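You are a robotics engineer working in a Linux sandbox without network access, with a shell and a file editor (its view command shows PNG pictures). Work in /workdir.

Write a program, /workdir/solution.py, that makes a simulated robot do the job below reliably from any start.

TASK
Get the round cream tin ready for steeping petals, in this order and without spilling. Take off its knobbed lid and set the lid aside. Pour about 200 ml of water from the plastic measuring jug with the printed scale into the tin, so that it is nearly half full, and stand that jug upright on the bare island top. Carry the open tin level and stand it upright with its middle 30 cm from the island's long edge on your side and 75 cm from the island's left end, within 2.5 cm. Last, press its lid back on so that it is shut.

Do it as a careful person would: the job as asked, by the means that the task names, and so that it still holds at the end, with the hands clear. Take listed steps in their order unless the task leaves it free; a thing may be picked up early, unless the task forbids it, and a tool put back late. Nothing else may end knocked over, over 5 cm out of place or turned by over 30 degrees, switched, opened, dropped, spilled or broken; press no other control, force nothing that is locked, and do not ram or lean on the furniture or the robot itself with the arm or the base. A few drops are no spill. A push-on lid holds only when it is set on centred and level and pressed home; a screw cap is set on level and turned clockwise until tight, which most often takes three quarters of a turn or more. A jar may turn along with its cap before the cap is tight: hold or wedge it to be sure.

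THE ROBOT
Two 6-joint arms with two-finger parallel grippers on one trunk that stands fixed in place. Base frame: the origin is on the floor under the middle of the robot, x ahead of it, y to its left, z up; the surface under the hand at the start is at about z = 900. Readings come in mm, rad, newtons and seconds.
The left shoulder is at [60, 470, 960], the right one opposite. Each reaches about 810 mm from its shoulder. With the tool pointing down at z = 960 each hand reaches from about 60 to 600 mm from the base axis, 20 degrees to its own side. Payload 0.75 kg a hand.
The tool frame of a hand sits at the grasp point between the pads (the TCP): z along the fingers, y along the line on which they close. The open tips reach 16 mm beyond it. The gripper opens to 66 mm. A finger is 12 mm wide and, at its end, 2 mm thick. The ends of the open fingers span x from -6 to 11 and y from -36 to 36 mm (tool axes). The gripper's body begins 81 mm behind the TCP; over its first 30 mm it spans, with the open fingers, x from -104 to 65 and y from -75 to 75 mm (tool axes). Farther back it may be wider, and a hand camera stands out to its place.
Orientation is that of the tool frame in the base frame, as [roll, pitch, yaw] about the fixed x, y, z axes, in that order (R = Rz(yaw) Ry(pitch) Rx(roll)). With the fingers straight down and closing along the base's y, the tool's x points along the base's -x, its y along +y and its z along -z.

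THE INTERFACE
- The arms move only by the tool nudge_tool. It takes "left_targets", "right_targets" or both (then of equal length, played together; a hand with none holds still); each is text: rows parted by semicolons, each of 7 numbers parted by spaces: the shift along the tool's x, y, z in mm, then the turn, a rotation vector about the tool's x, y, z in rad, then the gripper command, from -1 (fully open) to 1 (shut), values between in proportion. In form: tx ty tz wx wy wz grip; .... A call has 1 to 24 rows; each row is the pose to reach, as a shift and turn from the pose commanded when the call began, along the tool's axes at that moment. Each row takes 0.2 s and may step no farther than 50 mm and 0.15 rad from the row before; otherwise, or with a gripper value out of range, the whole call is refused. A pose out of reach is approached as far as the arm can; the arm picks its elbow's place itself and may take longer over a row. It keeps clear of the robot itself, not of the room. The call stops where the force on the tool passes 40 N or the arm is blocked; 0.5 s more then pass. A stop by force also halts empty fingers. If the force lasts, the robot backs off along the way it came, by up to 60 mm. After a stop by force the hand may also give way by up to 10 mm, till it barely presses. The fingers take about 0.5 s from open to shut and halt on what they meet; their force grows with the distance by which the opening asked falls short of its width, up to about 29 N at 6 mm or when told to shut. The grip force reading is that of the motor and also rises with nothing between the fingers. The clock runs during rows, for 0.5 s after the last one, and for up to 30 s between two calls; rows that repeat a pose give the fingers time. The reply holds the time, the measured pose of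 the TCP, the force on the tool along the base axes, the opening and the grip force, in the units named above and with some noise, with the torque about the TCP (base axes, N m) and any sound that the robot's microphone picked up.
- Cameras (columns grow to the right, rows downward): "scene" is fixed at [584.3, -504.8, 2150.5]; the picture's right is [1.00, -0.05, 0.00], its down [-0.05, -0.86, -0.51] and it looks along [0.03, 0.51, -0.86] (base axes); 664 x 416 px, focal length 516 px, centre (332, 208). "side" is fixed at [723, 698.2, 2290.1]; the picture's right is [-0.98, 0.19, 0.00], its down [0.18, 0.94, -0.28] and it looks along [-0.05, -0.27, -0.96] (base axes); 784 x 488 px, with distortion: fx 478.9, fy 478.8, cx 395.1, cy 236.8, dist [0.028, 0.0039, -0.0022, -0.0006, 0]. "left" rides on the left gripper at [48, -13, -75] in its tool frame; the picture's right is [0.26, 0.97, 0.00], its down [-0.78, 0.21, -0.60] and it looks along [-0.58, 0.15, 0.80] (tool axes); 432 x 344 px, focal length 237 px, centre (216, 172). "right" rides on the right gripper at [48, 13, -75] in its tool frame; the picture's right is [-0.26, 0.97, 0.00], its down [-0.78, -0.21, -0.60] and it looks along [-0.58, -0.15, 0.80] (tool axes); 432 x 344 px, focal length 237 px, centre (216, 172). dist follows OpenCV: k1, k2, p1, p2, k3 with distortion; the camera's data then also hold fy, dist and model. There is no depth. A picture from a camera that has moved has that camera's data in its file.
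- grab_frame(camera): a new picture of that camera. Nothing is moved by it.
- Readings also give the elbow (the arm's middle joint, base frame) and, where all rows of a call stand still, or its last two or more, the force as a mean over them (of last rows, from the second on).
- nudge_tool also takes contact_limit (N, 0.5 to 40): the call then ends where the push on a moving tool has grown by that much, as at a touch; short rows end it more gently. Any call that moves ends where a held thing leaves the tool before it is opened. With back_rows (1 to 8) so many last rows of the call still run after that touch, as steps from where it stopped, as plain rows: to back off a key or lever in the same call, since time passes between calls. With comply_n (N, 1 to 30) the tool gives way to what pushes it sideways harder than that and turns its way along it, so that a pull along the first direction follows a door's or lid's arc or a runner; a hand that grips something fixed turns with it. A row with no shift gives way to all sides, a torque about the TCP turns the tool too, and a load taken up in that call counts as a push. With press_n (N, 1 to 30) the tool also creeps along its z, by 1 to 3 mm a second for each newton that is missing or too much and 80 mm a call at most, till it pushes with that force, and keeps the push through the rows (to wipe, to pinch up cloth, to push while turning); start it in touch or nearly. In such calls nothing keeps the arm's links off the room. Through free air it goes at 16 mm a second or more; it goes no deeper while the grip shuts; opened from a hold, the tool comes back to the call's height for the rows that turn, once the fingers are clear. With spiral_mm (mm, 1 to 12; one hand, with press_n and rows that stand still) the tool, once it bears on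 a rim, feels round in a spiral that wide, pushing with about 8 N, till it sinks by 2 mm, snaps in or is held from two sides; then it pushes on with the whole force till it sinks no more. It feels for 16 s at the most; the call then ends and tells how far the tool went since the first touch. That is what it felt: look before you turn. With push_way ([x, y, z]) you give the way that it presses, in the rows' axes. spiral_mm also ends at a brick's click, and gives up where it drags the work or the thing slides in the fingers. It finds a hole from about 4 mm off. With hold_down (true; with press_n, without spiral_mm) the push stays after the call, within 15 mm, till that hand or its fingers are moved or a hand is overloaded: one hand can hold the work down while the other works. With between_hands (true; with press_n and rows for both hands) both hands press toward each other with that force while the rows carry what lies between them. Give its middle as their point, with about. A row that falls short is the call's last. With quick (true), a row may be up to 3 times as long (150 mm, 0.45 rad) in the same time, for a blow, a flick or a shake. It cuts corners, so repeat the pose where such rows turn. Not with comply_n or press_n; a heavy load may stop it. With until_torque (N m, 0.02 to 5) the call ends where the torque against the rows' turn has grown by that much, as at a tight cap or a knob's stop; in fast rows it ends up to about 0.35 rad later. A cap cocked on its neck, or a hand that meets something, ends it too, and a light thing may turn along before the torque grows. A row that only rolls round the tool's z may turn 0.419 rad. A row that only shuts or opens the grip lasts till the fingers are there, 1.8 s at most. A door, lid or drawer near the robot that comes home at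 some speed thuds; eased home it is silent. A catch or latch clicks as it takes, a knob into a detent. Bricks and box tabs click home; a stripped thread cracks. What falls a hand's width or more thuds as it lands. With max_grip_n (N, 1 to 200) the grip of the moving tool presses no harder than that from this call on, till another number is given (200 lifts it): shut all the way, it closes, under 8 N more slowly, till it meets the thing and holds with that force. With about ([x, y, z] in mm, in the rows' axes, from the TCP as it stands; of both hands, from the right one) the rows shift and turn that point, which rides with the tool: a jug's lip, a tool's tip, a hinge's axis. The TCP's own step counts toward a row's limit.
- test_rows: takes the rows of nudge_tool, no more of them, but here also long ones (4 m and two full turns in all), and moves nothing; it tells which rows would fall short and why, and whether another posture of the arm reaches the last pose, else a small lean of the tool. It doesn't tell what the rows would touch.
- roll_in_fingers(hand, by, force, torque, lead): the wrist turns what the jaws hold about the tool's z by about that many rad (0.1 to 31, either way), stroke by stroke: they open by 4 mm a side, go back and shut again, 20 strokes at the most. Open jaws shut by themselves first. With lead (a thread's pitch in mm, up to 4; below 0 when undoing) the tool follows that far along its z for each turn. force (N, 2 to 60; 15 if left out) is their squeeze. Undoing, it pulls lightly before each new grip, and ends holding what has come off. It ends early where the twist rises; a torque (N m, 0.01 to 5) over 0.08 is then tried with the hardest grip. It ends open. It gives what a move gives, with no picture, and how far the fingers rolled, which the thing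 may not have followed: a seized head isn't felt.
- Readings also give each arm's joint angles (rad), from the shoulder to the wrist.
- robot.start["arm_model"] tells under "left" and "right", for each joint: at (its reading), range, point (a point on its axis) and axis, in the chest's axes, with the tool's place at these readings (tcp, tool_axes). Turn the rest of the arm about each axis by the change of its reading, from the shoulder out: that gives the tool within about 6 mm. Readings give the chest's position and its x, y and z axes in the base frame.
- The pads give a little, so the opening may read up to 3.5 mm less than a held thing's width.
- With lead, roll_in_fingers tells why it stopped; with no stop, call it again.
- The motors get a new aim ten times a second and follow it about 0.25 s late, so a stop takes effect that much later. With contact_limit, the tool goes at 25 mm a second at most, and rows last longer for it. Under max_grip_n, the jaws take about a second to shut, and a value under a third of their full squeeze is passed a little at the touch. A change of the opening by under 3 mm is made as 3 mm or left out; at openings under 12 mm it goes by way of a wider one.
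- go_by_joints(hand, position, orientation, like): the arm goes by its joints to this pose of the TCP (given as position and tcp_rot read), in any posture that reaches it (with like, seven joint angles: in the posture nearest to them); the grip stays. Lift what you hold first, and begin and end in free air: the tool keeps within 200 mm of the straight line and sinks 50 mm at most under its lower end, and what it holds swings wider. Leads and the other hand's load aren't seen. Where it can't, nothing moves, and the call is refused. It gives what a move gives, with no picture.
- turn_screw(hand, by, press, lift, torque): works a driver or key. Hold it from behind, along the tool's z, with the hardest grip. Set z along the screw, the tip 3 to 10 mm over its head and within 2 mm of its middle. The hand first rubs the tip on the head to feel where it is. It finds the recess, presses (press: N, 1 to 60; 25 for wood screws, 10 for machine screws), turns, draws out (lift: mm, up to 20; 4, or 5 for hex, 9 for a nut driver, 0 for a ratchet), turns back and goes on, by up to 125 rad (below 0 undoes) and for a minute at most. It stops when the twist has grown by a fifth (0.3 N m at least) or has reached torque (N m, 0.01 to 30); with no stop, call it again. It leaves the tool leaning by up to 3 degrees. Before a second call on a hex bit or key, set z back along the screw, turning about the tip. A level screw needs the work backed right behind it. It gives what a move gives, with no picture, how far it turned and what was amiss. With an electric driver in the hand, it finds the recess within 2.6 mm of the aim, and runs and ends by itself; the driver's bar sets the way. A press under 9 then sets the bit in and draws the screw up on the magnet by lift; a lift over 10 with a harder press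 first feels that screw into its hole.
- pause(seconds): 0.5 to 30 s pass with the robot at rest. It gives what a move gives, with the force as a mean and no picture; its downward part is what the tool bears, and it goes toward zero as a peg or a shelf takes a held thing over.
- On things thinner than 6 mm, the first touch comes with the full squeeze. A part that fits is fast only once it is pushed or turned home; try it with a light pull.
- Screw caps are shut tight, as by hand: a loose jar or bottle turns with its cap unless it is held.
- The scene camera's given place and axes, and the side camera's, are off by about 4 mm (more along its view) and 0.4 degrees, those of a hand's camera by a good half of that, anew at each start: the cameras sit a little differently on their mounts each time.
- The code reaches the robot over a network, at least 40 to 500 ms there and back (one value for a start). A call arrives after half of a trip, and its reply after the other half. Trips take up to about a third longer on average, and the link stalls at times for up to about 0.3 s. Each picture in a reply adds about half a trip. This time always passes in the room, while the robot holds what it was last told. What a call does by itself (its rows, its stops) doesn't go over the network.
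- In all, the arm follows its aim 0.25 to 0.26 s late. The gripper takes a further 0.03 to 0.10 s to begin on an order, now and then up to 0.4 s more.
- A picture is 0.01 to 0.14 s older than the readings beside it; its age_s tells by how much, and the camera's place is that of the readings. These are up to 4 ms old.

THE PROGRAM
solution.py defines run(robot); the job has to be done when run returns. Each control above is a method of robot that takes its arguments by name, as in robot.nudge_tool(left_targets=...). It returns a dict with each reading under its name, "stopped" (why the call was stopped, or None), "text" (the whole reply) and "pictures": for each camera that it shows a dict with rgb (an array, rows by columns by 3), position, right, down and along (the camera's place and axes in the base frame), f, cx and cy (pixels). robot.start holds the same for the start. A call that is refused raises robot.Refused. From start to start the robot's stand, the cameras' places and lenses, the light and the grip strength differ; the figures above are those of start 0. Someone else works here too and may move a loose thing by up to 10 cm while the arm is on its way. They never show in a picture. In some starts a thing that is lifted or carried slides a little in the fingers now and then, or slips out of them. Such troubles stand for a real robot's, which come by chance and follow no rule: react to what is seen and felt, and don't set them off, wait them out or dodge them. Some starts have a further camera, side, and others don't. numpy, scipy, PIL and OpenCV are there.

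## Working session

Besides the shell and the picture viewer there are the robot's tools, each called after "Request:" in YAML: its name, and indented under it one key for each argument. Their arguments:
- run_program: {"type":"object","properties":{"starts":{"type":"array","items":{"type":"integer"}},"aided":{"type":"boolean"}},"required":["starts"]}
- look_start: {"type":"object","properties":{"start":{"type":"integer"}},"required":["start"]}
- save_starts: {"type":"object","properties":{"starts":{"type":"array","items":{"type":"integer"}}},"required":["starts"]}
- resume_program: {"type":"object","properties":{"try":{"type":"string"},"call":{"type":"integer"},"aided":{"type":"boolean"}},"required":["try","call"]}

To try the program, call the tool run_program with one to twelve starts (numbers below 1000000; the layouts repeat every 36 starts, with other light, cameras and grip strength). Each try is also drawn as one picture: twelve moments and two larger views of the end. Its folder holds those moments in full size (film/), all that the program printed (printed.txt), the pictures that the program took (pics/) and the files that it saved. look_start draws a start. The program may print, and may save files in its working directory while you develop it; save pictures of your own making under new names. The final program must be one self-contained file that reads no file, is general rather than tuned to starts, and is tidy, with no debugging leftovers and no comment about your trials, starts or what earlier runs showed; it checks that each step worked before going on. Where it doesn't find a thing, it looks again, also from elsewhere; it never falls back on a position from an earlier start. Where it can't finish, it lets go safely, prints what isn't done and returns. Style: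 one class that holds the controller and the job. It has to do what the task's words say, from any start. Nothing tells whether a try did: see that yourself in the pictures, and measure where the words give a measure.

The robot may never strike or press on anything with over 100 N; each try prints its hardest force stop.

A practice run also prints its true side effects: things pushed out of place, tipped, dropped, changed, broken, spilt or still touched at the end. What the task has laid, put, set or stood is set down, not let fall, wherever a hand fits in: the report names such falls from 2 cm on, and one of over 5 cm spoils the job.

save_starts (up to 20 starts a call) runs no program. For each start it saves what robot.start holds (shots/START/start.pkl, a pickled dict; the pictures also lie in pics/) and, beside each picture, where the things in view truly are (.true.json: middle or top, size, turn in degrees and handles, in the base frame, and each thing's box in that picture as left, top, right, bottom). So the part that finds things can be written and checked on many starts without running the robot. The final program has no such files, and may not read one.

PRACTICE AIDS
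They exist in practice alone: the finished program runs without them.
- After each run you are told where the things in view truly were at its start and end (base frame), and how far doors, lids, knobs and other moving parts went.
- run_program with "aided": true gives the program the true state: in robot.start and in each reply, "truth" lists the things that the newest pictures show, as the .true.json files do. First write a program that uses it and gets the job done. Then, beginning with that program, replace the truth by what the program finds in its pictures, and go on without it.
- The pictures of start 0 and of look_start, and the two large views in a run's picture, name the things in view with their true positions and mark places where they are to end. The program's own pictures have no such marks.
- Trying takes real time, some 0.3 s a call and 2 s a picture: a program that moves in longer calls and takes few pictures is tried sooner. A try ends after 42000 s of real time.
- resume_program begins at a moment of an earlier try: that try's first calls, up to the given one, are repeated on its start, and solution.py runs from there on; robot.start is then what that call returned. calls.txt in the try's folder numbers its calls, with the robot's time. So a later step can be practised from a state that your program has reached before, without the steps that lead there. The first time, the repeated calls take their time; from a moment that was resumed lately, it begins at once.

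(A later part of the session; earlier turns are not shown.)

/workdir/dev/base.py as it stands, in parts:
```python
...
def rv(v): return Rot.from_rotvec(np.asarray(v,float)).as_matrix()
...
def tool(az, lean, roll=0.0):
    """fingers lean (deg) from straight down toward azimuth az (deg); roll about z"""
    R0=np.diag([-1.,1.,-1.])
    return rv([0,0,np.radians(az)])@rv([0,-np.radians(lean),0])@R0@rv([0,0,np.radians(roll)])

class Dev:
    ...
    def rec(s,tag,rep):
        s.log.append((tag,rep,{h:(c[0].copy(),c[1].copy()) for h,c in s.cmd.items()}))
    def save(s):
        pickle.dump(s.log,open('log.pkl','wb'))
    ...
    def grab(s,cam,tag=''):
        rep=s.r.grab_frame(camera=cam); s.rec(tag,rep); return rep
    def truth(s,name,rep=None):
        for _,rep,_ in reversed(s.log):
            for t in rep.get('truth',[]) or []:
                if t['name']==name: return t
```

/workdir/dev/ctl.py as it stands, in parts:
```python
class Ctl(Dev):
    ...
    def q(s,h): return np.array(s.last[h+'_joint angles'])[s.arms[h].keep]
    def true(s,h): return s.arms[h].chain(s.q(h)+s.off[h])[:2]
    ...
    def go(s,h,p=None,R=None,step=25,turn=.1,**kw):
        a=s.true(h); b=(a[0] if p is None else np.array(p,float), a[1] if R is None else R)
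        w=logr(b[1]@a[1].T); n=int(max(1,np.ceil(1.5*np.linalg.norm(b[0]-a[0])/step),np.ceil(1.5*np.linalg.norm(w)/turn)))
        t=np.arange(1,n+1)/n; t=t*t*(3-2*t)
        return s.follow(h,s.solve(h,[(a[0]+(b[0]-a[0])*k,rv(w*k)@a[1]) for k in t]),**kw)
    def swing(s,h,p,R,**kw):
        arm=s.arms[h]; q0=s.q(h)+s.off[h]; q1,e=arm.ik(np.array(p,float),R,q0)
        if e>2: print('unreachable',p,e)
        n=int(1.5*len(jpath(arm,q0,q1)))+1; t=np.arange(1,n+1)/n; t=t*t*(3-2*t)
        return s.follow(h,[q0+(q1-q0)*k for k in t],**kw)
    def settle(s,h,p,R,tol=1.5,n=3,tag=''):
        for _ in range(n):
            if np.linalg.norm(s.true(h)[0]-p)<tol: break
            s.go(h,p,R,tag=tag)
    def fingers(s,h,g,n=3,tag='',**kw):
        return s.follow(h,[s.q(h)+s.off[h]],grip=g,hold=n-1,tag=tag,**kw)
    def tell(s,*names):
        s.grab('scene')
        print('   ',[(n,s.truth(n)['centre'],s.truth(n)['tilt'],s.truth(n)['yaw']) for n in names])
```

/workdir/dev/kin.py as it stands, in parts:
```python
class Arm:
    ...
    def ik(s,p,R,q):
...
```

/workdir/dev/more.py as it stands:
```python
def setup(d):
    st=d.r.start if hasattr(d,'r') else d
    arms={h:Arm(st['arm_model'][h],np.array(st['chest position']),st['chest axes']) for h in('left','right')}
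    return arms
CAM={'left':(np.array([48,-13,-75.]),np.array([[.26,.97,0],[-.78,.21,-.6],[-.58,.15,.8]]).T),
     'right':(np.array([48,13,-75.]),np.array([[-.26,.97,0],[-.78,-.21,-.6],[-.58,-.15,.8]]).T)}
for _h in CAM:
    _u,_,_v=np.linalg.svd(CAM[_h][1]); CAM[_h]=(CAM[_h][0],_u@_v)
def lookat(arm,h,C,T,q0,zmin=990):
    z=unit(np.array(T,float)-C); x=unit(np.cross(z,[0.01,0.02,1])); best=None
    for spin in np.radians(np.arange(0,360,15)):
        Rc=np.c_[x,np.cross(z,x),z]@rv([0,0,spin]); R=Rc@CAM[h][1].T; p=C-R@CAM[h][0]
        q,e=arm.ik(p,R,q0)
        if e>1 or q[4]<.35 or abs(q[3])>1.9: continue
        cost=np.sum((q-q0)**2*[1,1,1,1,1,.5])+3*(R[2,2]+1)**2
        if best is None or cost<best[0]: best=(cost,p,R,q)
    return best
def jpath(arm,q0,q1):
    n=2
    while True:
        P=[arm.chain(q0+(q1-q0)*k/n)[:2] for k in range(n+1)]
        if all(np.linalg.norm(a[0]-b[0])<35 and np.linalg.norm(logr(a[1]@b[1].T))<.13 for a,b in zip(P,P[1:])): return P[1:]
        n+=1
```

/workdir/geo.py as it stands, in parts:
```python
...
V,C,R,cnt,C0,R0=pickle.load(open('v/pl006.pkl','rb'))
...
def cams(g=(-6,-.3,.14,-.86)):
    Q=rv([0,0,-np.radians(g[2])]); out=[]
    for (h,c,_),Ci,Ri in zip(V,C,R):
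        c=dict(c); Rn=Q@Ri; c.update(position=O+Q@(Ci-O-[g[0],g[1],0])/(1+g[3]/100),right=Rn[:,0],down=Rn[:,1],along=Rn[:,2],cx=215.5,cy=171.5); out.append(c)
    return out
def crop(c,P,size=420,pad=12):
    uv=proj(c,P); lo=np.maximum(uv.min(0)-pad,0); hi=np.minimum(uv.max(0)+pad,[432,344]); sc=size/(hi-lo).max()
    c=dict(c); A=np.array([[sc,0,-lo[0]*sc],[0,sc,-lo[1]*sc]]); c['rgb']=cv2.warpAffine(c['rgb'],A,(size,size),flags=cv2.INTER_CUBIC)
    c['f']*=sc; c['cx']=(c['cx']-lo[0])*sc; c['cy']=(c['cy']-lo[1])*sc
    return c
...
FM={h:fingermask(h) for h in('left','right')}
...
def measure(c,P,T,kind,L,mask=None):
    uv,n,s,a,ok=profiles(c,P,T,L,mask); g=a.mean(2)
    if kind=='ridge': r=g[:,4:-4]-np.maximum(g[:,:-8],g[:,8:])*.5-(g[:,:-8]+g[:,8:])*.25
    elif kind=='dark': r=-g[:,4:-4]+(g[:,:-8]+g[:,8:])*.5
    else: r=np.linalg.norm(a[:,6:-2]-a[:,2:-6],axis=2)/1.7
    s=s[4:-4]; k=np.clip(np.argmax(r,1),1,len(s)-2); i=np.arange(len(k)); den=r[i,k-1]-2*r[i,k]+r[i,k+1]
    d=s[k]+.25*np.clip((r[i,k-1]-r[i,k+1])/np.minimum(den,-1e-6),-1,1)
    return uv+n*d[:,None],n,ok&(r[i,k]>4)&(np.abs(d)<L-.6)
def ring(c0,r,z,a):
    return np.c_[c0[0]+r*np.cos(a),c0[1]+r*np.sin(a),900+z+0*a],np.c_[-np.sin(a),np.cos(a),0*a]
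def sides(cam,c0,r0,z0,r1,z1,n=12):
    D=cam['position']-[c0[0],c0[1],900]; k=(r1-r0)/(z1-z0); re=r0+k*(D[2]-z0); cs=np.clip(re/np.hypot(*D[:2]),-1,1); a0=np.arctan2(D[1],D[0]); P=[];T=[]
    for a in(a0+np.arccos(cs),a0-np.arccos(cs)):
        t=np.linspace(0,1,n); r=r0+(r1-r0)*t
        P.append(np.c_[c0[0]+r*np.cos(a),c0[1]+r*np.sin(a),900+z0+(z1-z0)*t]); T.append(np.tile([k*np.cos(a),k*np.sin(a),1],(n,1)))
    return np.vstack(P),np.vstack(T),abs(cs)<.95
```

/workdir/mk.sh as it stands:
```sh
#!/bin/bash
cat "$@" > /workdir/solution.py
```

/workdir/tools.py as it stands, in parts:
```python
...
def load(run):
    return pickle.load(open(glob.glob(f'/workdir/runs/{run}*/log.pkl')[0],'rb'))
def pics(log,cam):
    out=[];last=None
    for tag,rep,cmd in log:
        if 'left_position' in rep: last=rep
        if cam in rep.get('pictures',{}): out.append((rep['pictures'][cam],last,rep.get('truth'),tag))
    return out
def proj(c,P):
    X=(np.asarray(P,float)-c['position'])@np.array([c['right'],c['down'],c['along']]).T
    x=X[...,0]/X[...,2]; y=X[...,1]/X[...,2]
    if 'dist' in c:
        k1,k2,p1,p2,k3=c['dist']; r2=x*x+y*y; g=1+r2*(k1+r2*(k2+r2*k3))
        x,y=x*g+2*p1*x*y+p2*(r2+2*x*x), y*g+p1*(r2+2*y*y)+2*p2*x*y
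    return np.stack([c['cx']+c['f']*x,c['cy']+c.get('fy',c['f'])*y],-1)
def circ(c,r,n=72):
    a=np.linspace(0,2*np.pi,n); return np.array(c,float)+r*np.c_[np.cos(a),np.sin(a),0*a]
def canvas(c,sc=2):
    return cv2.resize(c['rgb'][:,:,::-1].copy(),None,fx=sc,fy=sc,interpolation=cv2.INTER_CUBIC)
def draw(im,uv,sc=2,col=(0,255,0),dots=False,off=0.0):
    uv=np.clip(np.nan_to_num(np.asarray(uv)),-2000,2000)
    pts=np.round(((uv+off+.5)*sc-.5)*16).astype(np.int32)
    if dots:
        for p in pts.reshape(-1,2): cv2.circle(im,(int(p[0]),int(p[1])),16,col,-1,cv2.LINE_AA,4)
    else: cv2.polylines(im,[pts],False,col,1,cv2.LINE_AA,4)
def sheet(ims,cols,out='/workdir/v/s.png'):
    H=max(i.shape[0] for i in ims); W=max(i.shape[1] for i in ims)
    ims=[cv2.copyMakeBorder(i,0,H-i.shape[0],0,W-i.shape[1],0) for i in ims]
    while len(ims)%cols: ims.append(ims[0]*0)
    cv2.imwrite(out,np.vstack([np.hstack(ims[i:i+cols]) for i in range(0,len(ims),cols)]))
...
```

View /workdir/v/s.png

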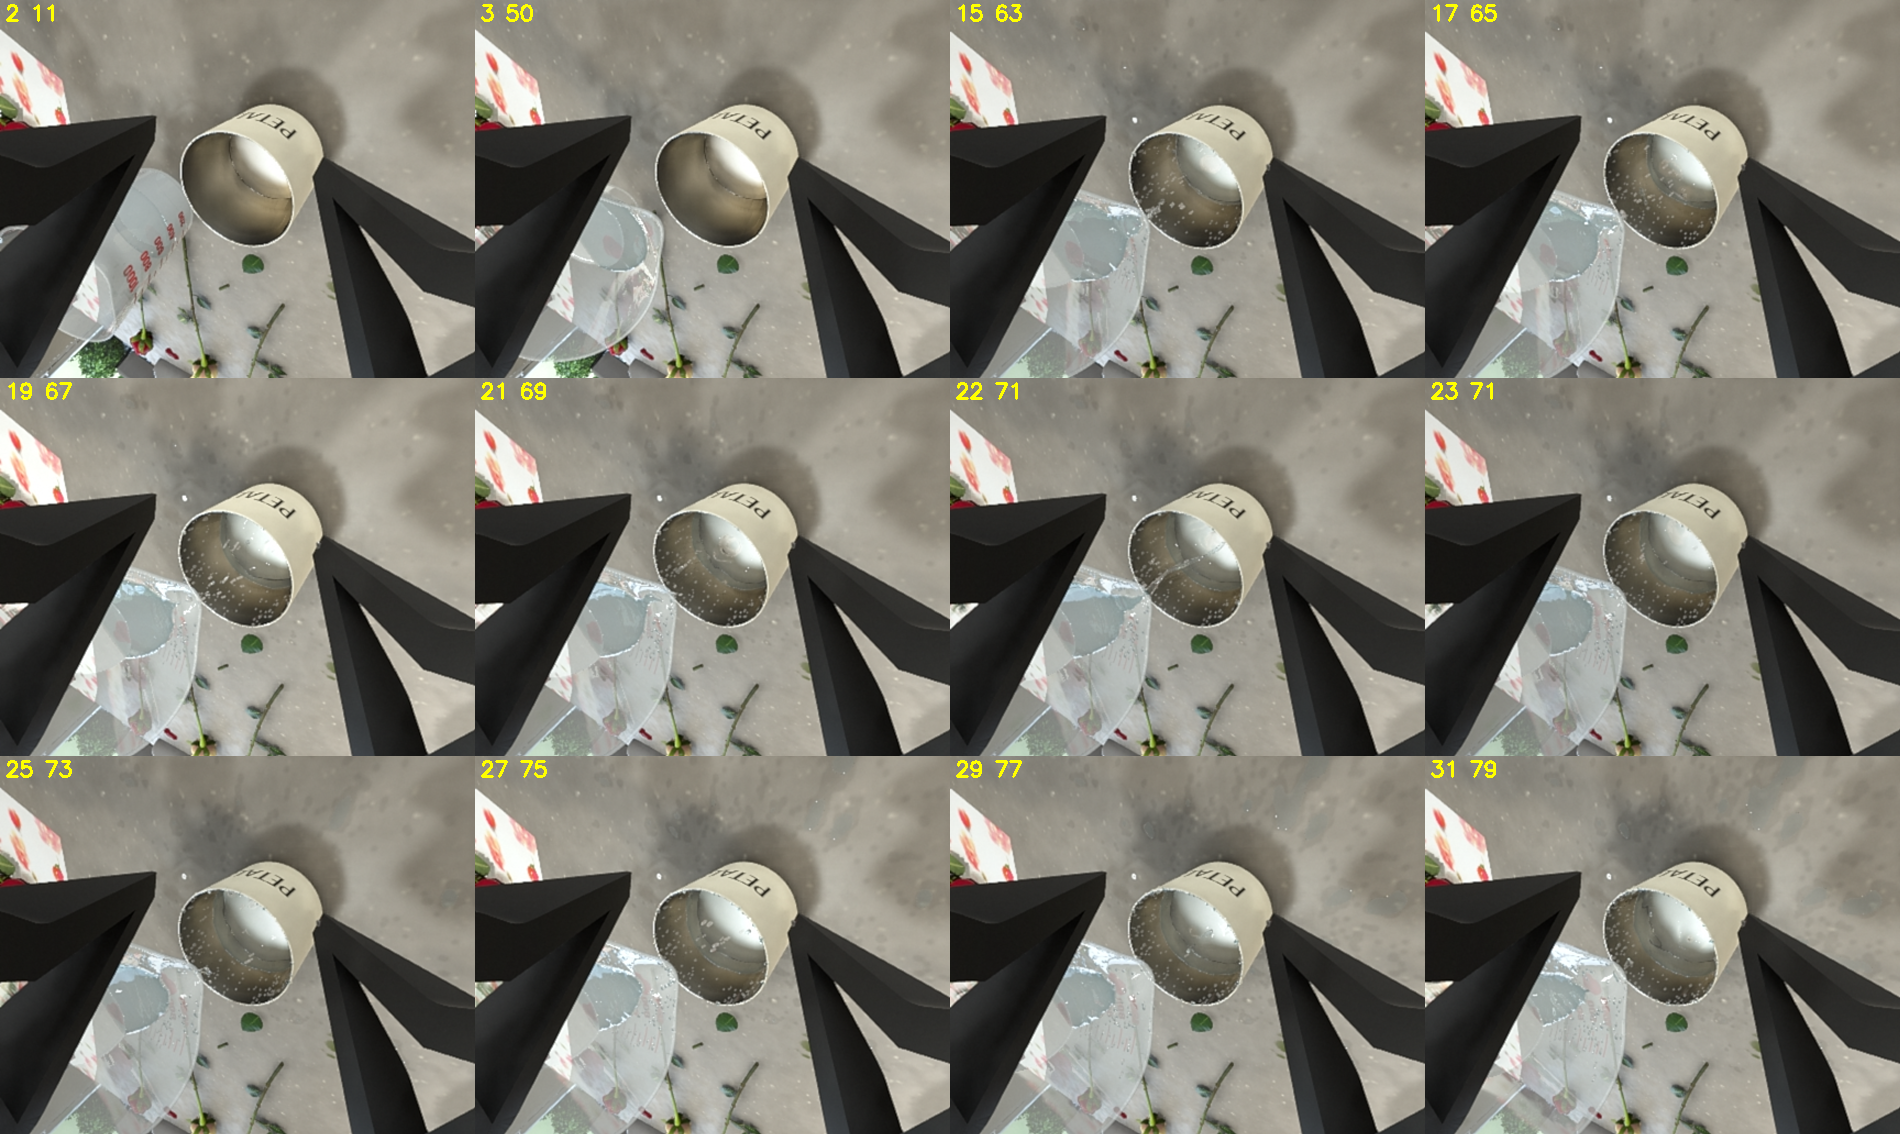

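```bash
cd /workdir; python3 - <<'E'
from geo import *
from scipy.optimize import least_squares
log=load('009'); P=pics(log,'left')
c0=dict(P[1][0]); R0=np.array([c0[k] for k in('right','down','along')]).T
def cam(x,c):
    c=dict(c); Rn=rv(x[3:])@R0; c.update(position=c0['position']+x[:3],right=Rn[:,0],down=Rn[:,1],along=Rn[:,2],cx=215.5,cy=171.5); return c
x=np.zeros(6); TN=[410,70]; x[3:]=np.radians([.5,1.5,-1])
for L in(14,9,6,4,3,2):
    c=cam(x,c0); a=np.arctan2(*(c['position'][:2]-TN)[::-1])
    cv=[(*ring(TN,47.6,80,np.linspace(0,6.2,60)),'ridge'),(*ring(TN,47.3,.5,a+np.linspace(-1,1,15)),'step'),(*sides(c,TN,48,5,48,70,8)[:2],'step')]
    obs=[(Pp,*measure(c,Pp,T,k,L,FM['left'])) for Pp,T,k in cv]
    r=least_squares(lambda x:np.r_[np.concatenate([((proj(cam(x,c0),Pp)-m)*n).sum(1)[ok] for Pp,m,n,ok in obs]),x[:3]/8,x[3:]/.04],x,loss='cauchy',f_scale=L/4); x=r.x
print(x[:3],np.degrees(x[3:]),np.median(np.abs(r.fun)),cam(x,c0)['position'])
ims=[];un=[]
for i in (1,15,19,23,27,29,31,32):
    c=cam(x,P[i][0]); cc=crop(c,np.vstack([circ([410,70,900],50),circ([410,70,980],52)]),440); im=canvas(cc,1); draw(im,proj(cc,circ([410,70,980],47.6,24)),1,dots=True); ims.append(im)
    A,Z=np.meshgrid(a+np.pi+np.linspace(-1.5,1.5,440),np.linspace(85,-15,300))
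    u=cv2.remap(c['rgb'][:,:,::-1],proj(c,np.stack([410+47*np.cos(A),70+47*np.sin(A),900+Z],-1)).astype(np.float32),None,cv2.INTER_CUBIC)
    for z in range(0,81,10): cv2.putText(u,f'-{z}',(0,int((85-z)*3+4)),0,.4,(0,255,255),1)
    un.append(u)
sheet([np.vstack([a,b]) for a,b in zip(ims,un)],4)
E
```

```text
[-4.3 -0.1  2.1] [-1.   0.1 -0.2] 0.1263546371512377 [ 297.9  146.3 1117.6]
```

View /workdir/v/s.png

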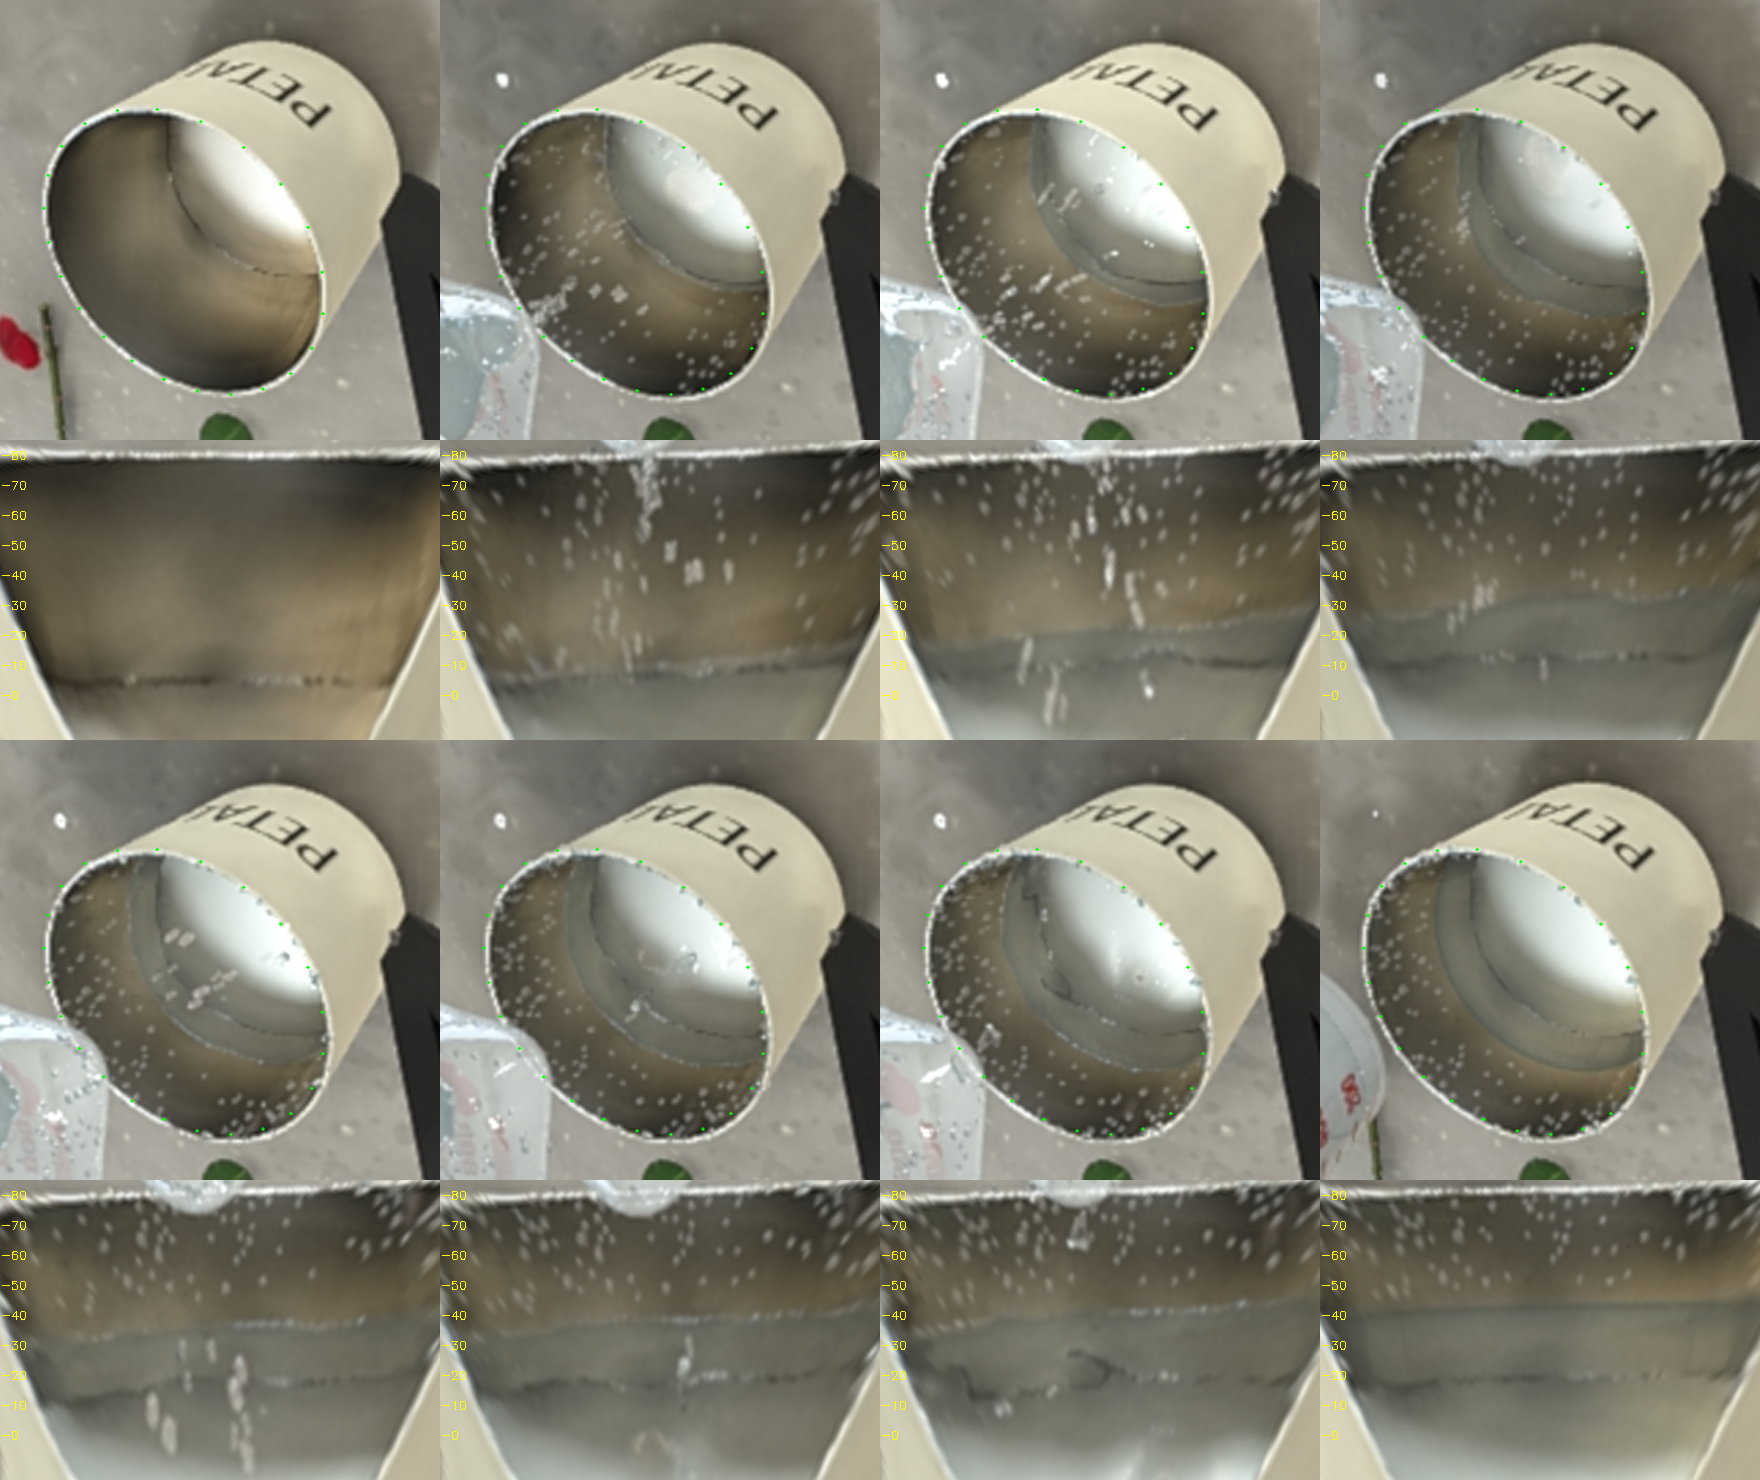

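```bash
cd /workdir; python3 - <<'E'
from tools import *
log=load('009'); S=pics(log,'scene'); Rr=pics(log,'right')
ims=[]
for i in (1,2):
    c=S[i][0]; u,v=proj(c,[380,-230,1000]).astype(int); ims.append(cv2.resize(cv2.copyMakeBorder(c['rgb'][:,:,::-1],80,80,80,80,0)[v:v+160,u:u+160],None,fx=3,fy=3,interpolation=cv2.INTER_CUBIC))
for i in (1,2): 
    g=(255*(Rr[i][0]['rgb']/255.)**.6).astype(np.uint8); ims.append(canvas({'rgb':g},1.4))
sheet(ims,4)
for tag,rep,cmd in log:
    if 'right_position' in rep and 28<rep['time_s']<38: print(tag,rep['time_s'],rep['right_position'],rep['right_width'],[t['centre'] for t in rep['truth'] if t['name']=='measuring jug'])
E
```

```text
 29.0 [356.2, -245.1, 1062.3] 26.9 [[410.0, -165.0, 972.0]]
 30.4 [378.6, -244.5, 1018.3] 26.9 [[410.0, -165.0, 972.0]]
 32.4 [414.4, -242.3, 995.8] 26.9 [[414.0, -164.0, 972.0]]
 33.4 [415.7, -242.2, 995.6] 26.9 [[415.0, -163.0, 972.0]]
 34.3 [415.7, -243.1, 994.7] 26.9 [[416.0, -163.0, 972.0]]
 35.3 [416.8, -246.1, 991.8] 26.9 [[418.0, -163.0, 972.0]]
grip 36.8 [416.8, -245.9, 991.7] 10.5 [[419.0, -169.0, 972.0]]
```

View /workdir/v/s.png

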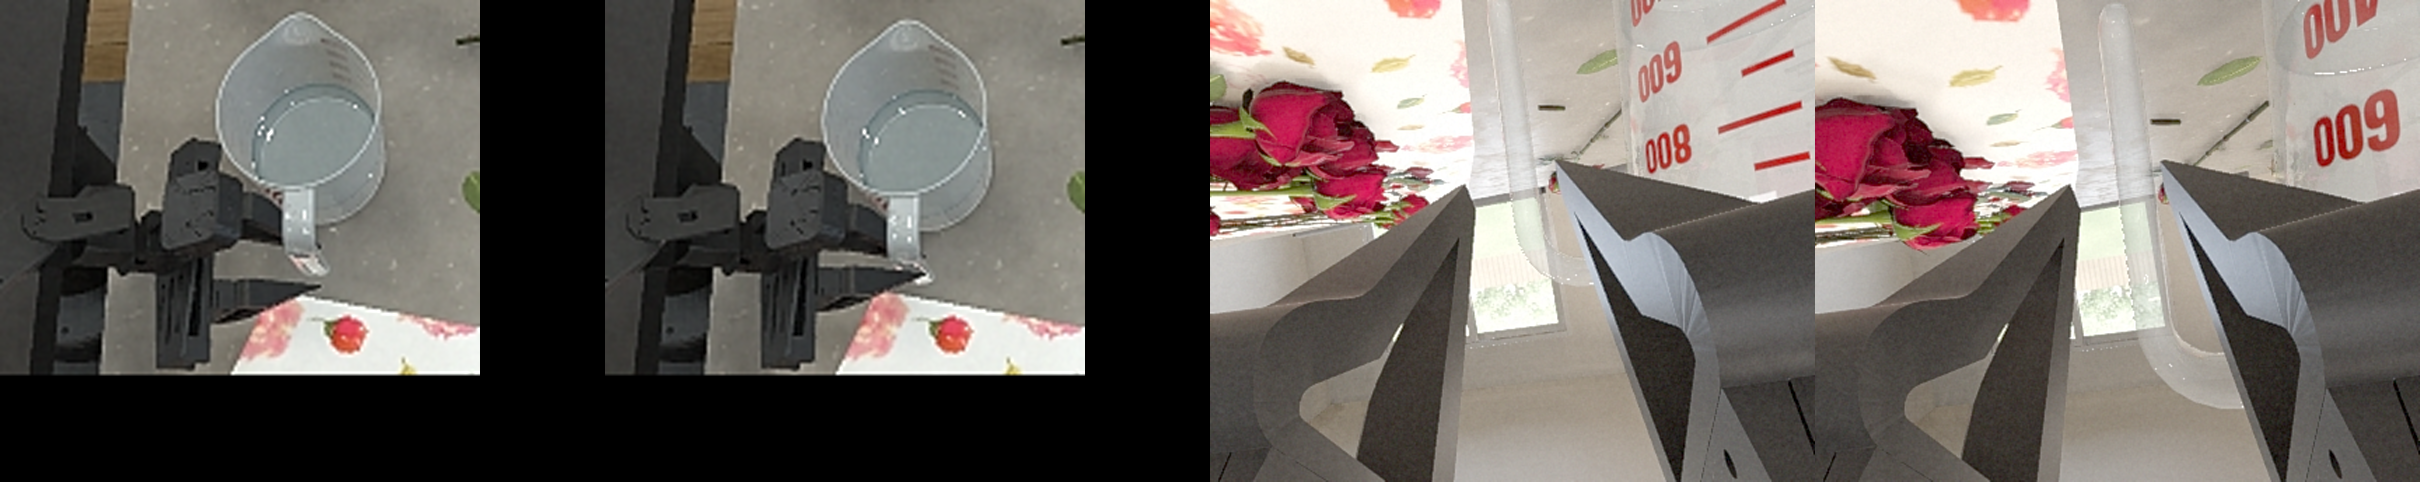

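```bash
cd /workdir; tail -7 runs/009_start0/calls.txt; cat >> dev/ctl.py <<'E'
def resumed(robot,run,call,off):
    import glob
    log=pickle.load(open(glob.glob(f'/workdir/runs/{run}*/log.pkl')[0],'rb'))
    now=robot.start; robot.start=log[0][1]; d=Ctl(robot,off); d.last=now; d.cmd=log[call][2]
    for h in d.aim: d.aim[h]=d.arms[h].ik(*d.cmd[h],d.q(h))[0]; d.grip[h]=1 if now[h+'_grip_force']>10 else 1-now[h+'_width']/33
    d.rec('now',now); return d
def Rz(a): return rv([0,0,np.radians(a)])
def Ry(a): return rv([0,np.radians(a),0])
E
cat > dev/e1.py <<'E'
OFF={'left':[-0.61,0.13,-0.18,1.34,0.87,-2.03],'right':[-0.28,-0.96,1.35,1.06,-1.17,-1.88]}
def run(robot):
    d=resumed(robot,'009',106,OFF); L='left'; H='right'
    try:
        d.tell('measuring jug'); t=d.truth('measuring jug'); RJ=Rz(t['yaw']+180)@Ry(t['tilt']); J=np.array(t['centre'])-RJ@[-14,0,72.5]
        p,R=d.true(H); gp=RJ.T@(p-J); gR=RJ.T@R
        at=lambda z:(np.array([410,-151,900+z])+Rz(90)@gp,Rz(90)@gR)
        d.go(H,*at(30),step=15,tag='over'); d.tell('measuring jug'); d.go(H,*at(8),step=6,tag='low'); d.tell('measuring jug')
        d.go(H,*at(-3),step=4,tag='down'); d.tell('measuring jug')
        d.fingers(H,.1,tag='open'); d.tell('measuring jug'); p,R=d.true(H); d.go(H,p-R[:,2]*70,step=15); d.tell('measuring jug')
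        d.fingers(H,-1)
        J=np.array([410,-151,960.])
        for az,el,r in[(-150,25,240),(-175,25,230)]:
            a,e=np.radians([az,el]); b=lookat(d.arms[H],H,J+r*np.array([np.cos(a)*np.cos(e),np.sin(a)*np.cos(e),np.sin(e)]),J,d.q(H)); d.swing(H,b[1],b[2]); d.grab(H)
        d.swing(H,[300,-250,1150],tool(45,10))
        T=np.array([410,70,900.]); az=-45; R=tool(az,25); side=Rz(az)@[0,1,0]; p=T+side*47+[0,0,66]
        d.swing(L,p+[0,0,70],R,grip=0); d.go(L,p+[0,0,38],R); d.grab(L); d.go(L,p,R,step=10,tag='in'); d.settle(L,p,R); d.grab(L); d.tell('petal tin')
        d.fingers(L,1,tag='grip'); d.grab(L); d.tell('petal tin'); d.go(L,p+[0,0,35],R,step=8,tag='lift'); d.grab(L); d.tell('petal tin')
        G=np.array([550,200,900.]); az=-33; R=tool(az,25); side=Rz(az)@[0,1,0]; p=G+side*47+[0,0,66]
        d.go(L,p+[0,0,35],R,step=12,tag='carry'); d.grab(L); d.tell('petal tin'); d.go(L,p+[0,0,-3],R,step=6,tag='down'); d.tell('petal tin')
        d.fingers(L,0); d.go(L,p+[0,0,80],R,step=12); d.tell('petal tin','lid'); d.fingers(L,-1)
        T=np.array(d.truth('petal tin')['centre'])+[0,0,40]; a,e=np.radians([-128,32]); b=lookat(d.arms[H],H,T+330*np.array([np.cos(a)*np.cos(e),np.sin(a)*np.cos(e),np.sin(e)]),T,d.q(H)); d.swing(H,b[1],b[2],tag='watch'); d.grab(H)
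        k=np.array(d.truth('lid')['handles'][0])+[-2,0,4]; R=tool(-24,25)
        d.go(L,k+[0,0,130],R); d.go(L,k+[0,0,40],R,grip=-.5); d.grab(L); d.go(L,k,R,step=10); d.settle(L,k,R); d.fingers(L,1,tag='grip'); d.grab(L)
        d.go(L,k+[0,0,120],R); R=tool(-30,25); d.go(L,T+[0,0,80],R,tag='over'); d.grab(L); d.grab(H); d.tell('lid')
        p=d.true(L)[0]; p[:2]+=T[:2]-d.truth('lid')['centre'][:2]; p[2]-=22; d.go(L,p,R,step=8,tag='near'); d.grab(L); d.grab(H); d.tell('lid','petal tin')
    finally: d.save()
E
./mk.sh dev/base.py dev/kin.py dev/more.py dev/ctl.py dev/e1.py
```

```text
104 109.5 s grab_frame
105 114.9 s nudge_tool
106 115.7 s nudge_tool
107 115.7 s grab_frame
108 115.8 s grab_frame
109 115.9 s grab_frame
110 116.0 s grab_frame
```

Request:
resume_program:
  try: "009_start0"
  call: 106
  aided: true

```text
start 0: the program ran to its end; ended at 191 s after 59 calls; force stops 0; side effects: none; picture: runs/010_start0/film.png
truly, at the start (base frame, mm): petal tin middle [410.0, 70.0, 940.0], turned -90.0 degrees; measuring jug middle [410.0, -165.0, 972.0], turned -90.0 degrees; island top top [710.0, 350.0, 900.0], turned -90.0 degrees; lid middle [410.0, 70.0, 988.0], turned -90.0 degrees; rose petal middle [336.0, -574.0, 903.0], turned -19.0 degrees; rose middle [420.0, -566.0, 926.0], turned -106.0 degrees; short rose middle [468.0, -473.0, 932.0], turned -130.0 degrees; stem offcut middle [356.0, -620.0, 902.0], turned 175.0 degrees; rose middle [442.0, -566.0, 925.0], turned -119.0 degrees; rose middle [476.0, -580.0, 942.0], turned -130.0 degrees; rose middle [446.0, -602.0, 920.0], turned -133.0 degrees; rose middle [488.0, -620.0, 929.0], turned -131.0 degrees; rose leaf middle [444.0, -689.0, 902.0], turned -101.0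 degrees; rose middle [505.0, -615.0, 928.0], turned -138.0 degrees; rose leaf middle [547.0, -622.0, 901.0], turned -46.0 degrees; rose leaf middle [569.0, -610.0, 901.0], turned -23.0 degrees
truly, at the end (base frame, mm): petal tin middle [551.0, 203.0, 940.0], turned -82.0 degrees; measuring jug middle [410.0, -162.0, 972.0], turned -90.0 degrees; island top top [710.0, 350.0, 900.0], turned -90.0 degrees; lid middle [552.0, 204.0, 1007.0], turned -72.0 degrees; rose leaf middle [540.0, 337.0, 901.0], turned 76.0 degrees; rose leaf middle [572.0, 60.0, 901.0], turned -27.0 degrees; petal bowl middle [630.0, 380.0, 934.0], turned -90.0 degrees; stem offcut middle [530.0, 13.0, 903.0], turned 59.0 degrees; stem offcut middle [644.0, 18.0, 903.0], turned -38.0 degrees; rose petal middle [568.0, -84.0, 903.0], turned 19.0 degrees; serving spoon middle [760.0, 420.0, 911.0], turned -86.0 degrees; glass vase middle [870.0, 240.0, 1010.0], turned -90.0 degrees; rose leaf middle [545.0, -183.0, 902.0], turned -61.0 degrees; stem offcut middle [612.0, -222.0, 903.0], turned -124.0 degrees; rose middle [740.0, -54.0, 926.0], turned -174.0 degrees; gift card middle [580.0, 580.0, 900.0], turned -86.0 degrees
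truly, parts that move: top left island unit drawer slides from 0 (shut) to 475 (open) mm: 0 at the start, 0 to 0 on the way, 0 at the end
err=[-1.   1.2 -2.7] rerr=[-0.7  0.3  0.6] lag=[-0.   0.2  0.2  0.1 -0.3  1. ] F=[0.4, 3.7, 4.1] w=9.2 g=29.0  
    [('measuring jug', [408.0, -162.0, 978.0], 1, -89.0)]
down t=124.1 p=[ 404.4 -245.3  987.1] err=[ 0.5 -0.6  1.4] rerr=[ 0.3 -0.2 -0.2] lag=[-0.   0.5  0.3  0.3 -0.2  0.4] F=[-1.6, 2.3, 8.2] w=9.2 g=28.6  
    [('measuring jug', [411.0, -163.0, 973.0], 1, -90.0)]
open t=125.6 p=[ 404.3 -245.   984.3] err=[-0.1  0.3 -2.8] rerr=[-0.1  0.3  0. ] lag=[-0.   0.1  0.2  0.3 -0.1  0.3] F=[-1.2, 0.6, 5.0] w=29.2 g=0.0  
    [('measuring jug', [410.0, -162.0, 972.0], 0, -90.0)]
    [('measuring jug', [410.0, -162.0, 972.0], 0, -90.0)]
in t=145.7 p=[442.9 101.9 966. ] err=[-0.4 -1.4 -0. ] rerr=[ 0.1 -0.4 -0.1] lag=[ 0.1  0.6  0.3  0.1 -0.  -0. ] F=[1.7, -0.6, 6.2] w=32.6 g=0.0  
    [('petal tin', [410.0, 70.0, 940.0], 0, -90.0)]
grip t=147.3 p=[441.8 101.  965.4] err=[-1.1 -0.9 -0.6] rerr=[-0.4  0.3  0.1] lag=[ 0.1  0.6  0.2 -0.4  0.1 -0. ] F=[3.0, -3.2, 9.1] w=4.8 g=29.1  
    [('petal tin', [408.0, 73.0, 940.0], 0, -93.0)]
lift t=149.7 p=[442.5 105.3 991.1] err=[-0.7  2.1 -9.9] rerr=[ 1.4  0.7 -0.4] lag=[-0.1 -2.5 -0.8  0.  -0.   0.4] F=[0.1, -0.7, -14.8] w=4.8 g=29.5  
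    [('petal tin', [409.0, 79.0, 964.0], 2, -94.0)]
carry t=156.1 p=[575.1 239.7 992.4] err=[-0.5  0.3 -8.6] rerr=[ 0.1  1.3 -0.2] lag=[ 0.1 -0.4 -0.5 -0.3 -0.4  0.5] F=[-10.6, 4.9, -3.3] w=4.8 g=29.3  
    [('petal tin', [548.0, 204.0, 966.0], 1, -82.0)]
down t=158.8 p=[577.2 238.5 964.9] err=[ 1.6 -0.9  1.9] rerr=[-0.3  0.1  0.2] lag=[ 0.3 -0.3  1.1 -0.4 -0.7  0.2] F=[12.0, -2.7, 12.8] w=4.8 g=28.7  
    [('petal tin', [550.0, 203.0, 940.0], 0, -82.0)]
    [('petal tin', [551.0, 203.0, 940.0], 0, -82.0), ('lid', [374.0, 329.0, 922.0], 0, -65.0)]
watch t=169.9 p=[ 422.6   43.2 1105.1] err=[ 1.1 -0.7  0.2] rerr=[-0.3 -0.3 -0.2] lag=[-0.1 -0.1  0.   1.2 -0.5 -0.2] F=[-9.9, -11.5, -2.9] w=66.0 g=0.1  
grip t=182.2 p=[373.1 328.7 945.2] err=[0.7 0.9 0.8] rerr=[-0.3 -0.2  0.4] lag=[ 0.   0.9  0.4 -1.   0.2  0.7] F=[1.9, -3.1, 13.0] w=20.1 g=29.4  
over t=188.2 p=[ 551.   202.  1057.1] err=[-0.  -1.  -2.9] rerr=[-0.3  0.4  0.3] lag=[ 0.4  0.5 -0.8 -0.3  0.6  0.1] F=[-21.7, 12.1, -10.8] w=20.1 g=29.0  
    [('lid', [552.0, 202.0, 1034.0], 1, -72.0)]
near t=190.4 p=[ 551.7  204.  1028.5] err=[ 1.8  1.  -6.6] rerr=[0.7 0.6 0. ] lag=[ 0.4 -2.   0.7 -0.6 -0.4  0.4] F=[19.1, -9.2, 4.8] w=20.1 g=28.7  
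    [('lid', [552.0, 204.0, 1007.0], 1, -72.0), ('petal tin', [551.0, 203.0, 940.0], 0, -82.0)]
```

```bash
cd /workdir; python3 - <<'E'
from tools import *
log=load('010'); L=pics(log,'left'); R=pics(log,'right'); print(len(L),len(R)); tail=open('runs/010_start0/calls.txt').read().split('\n')[-7:]; print(tail)
sheet([canvas(x[0],1.1) for x in [R[0],R[1],L[0],L[1],L[2],L[4],L[5],L[7],L[8],R[2],R[3],R[4]]],4)
E
```

```text
10 6
['160 188.3 s grab_frame', '161 188.4 s grab_frame', '162 190.4 s nudge_tool', '163 190.5 s grab_frame', '164 190.6 s grab_frame', '165 190.9 s grab_frame', '']
```

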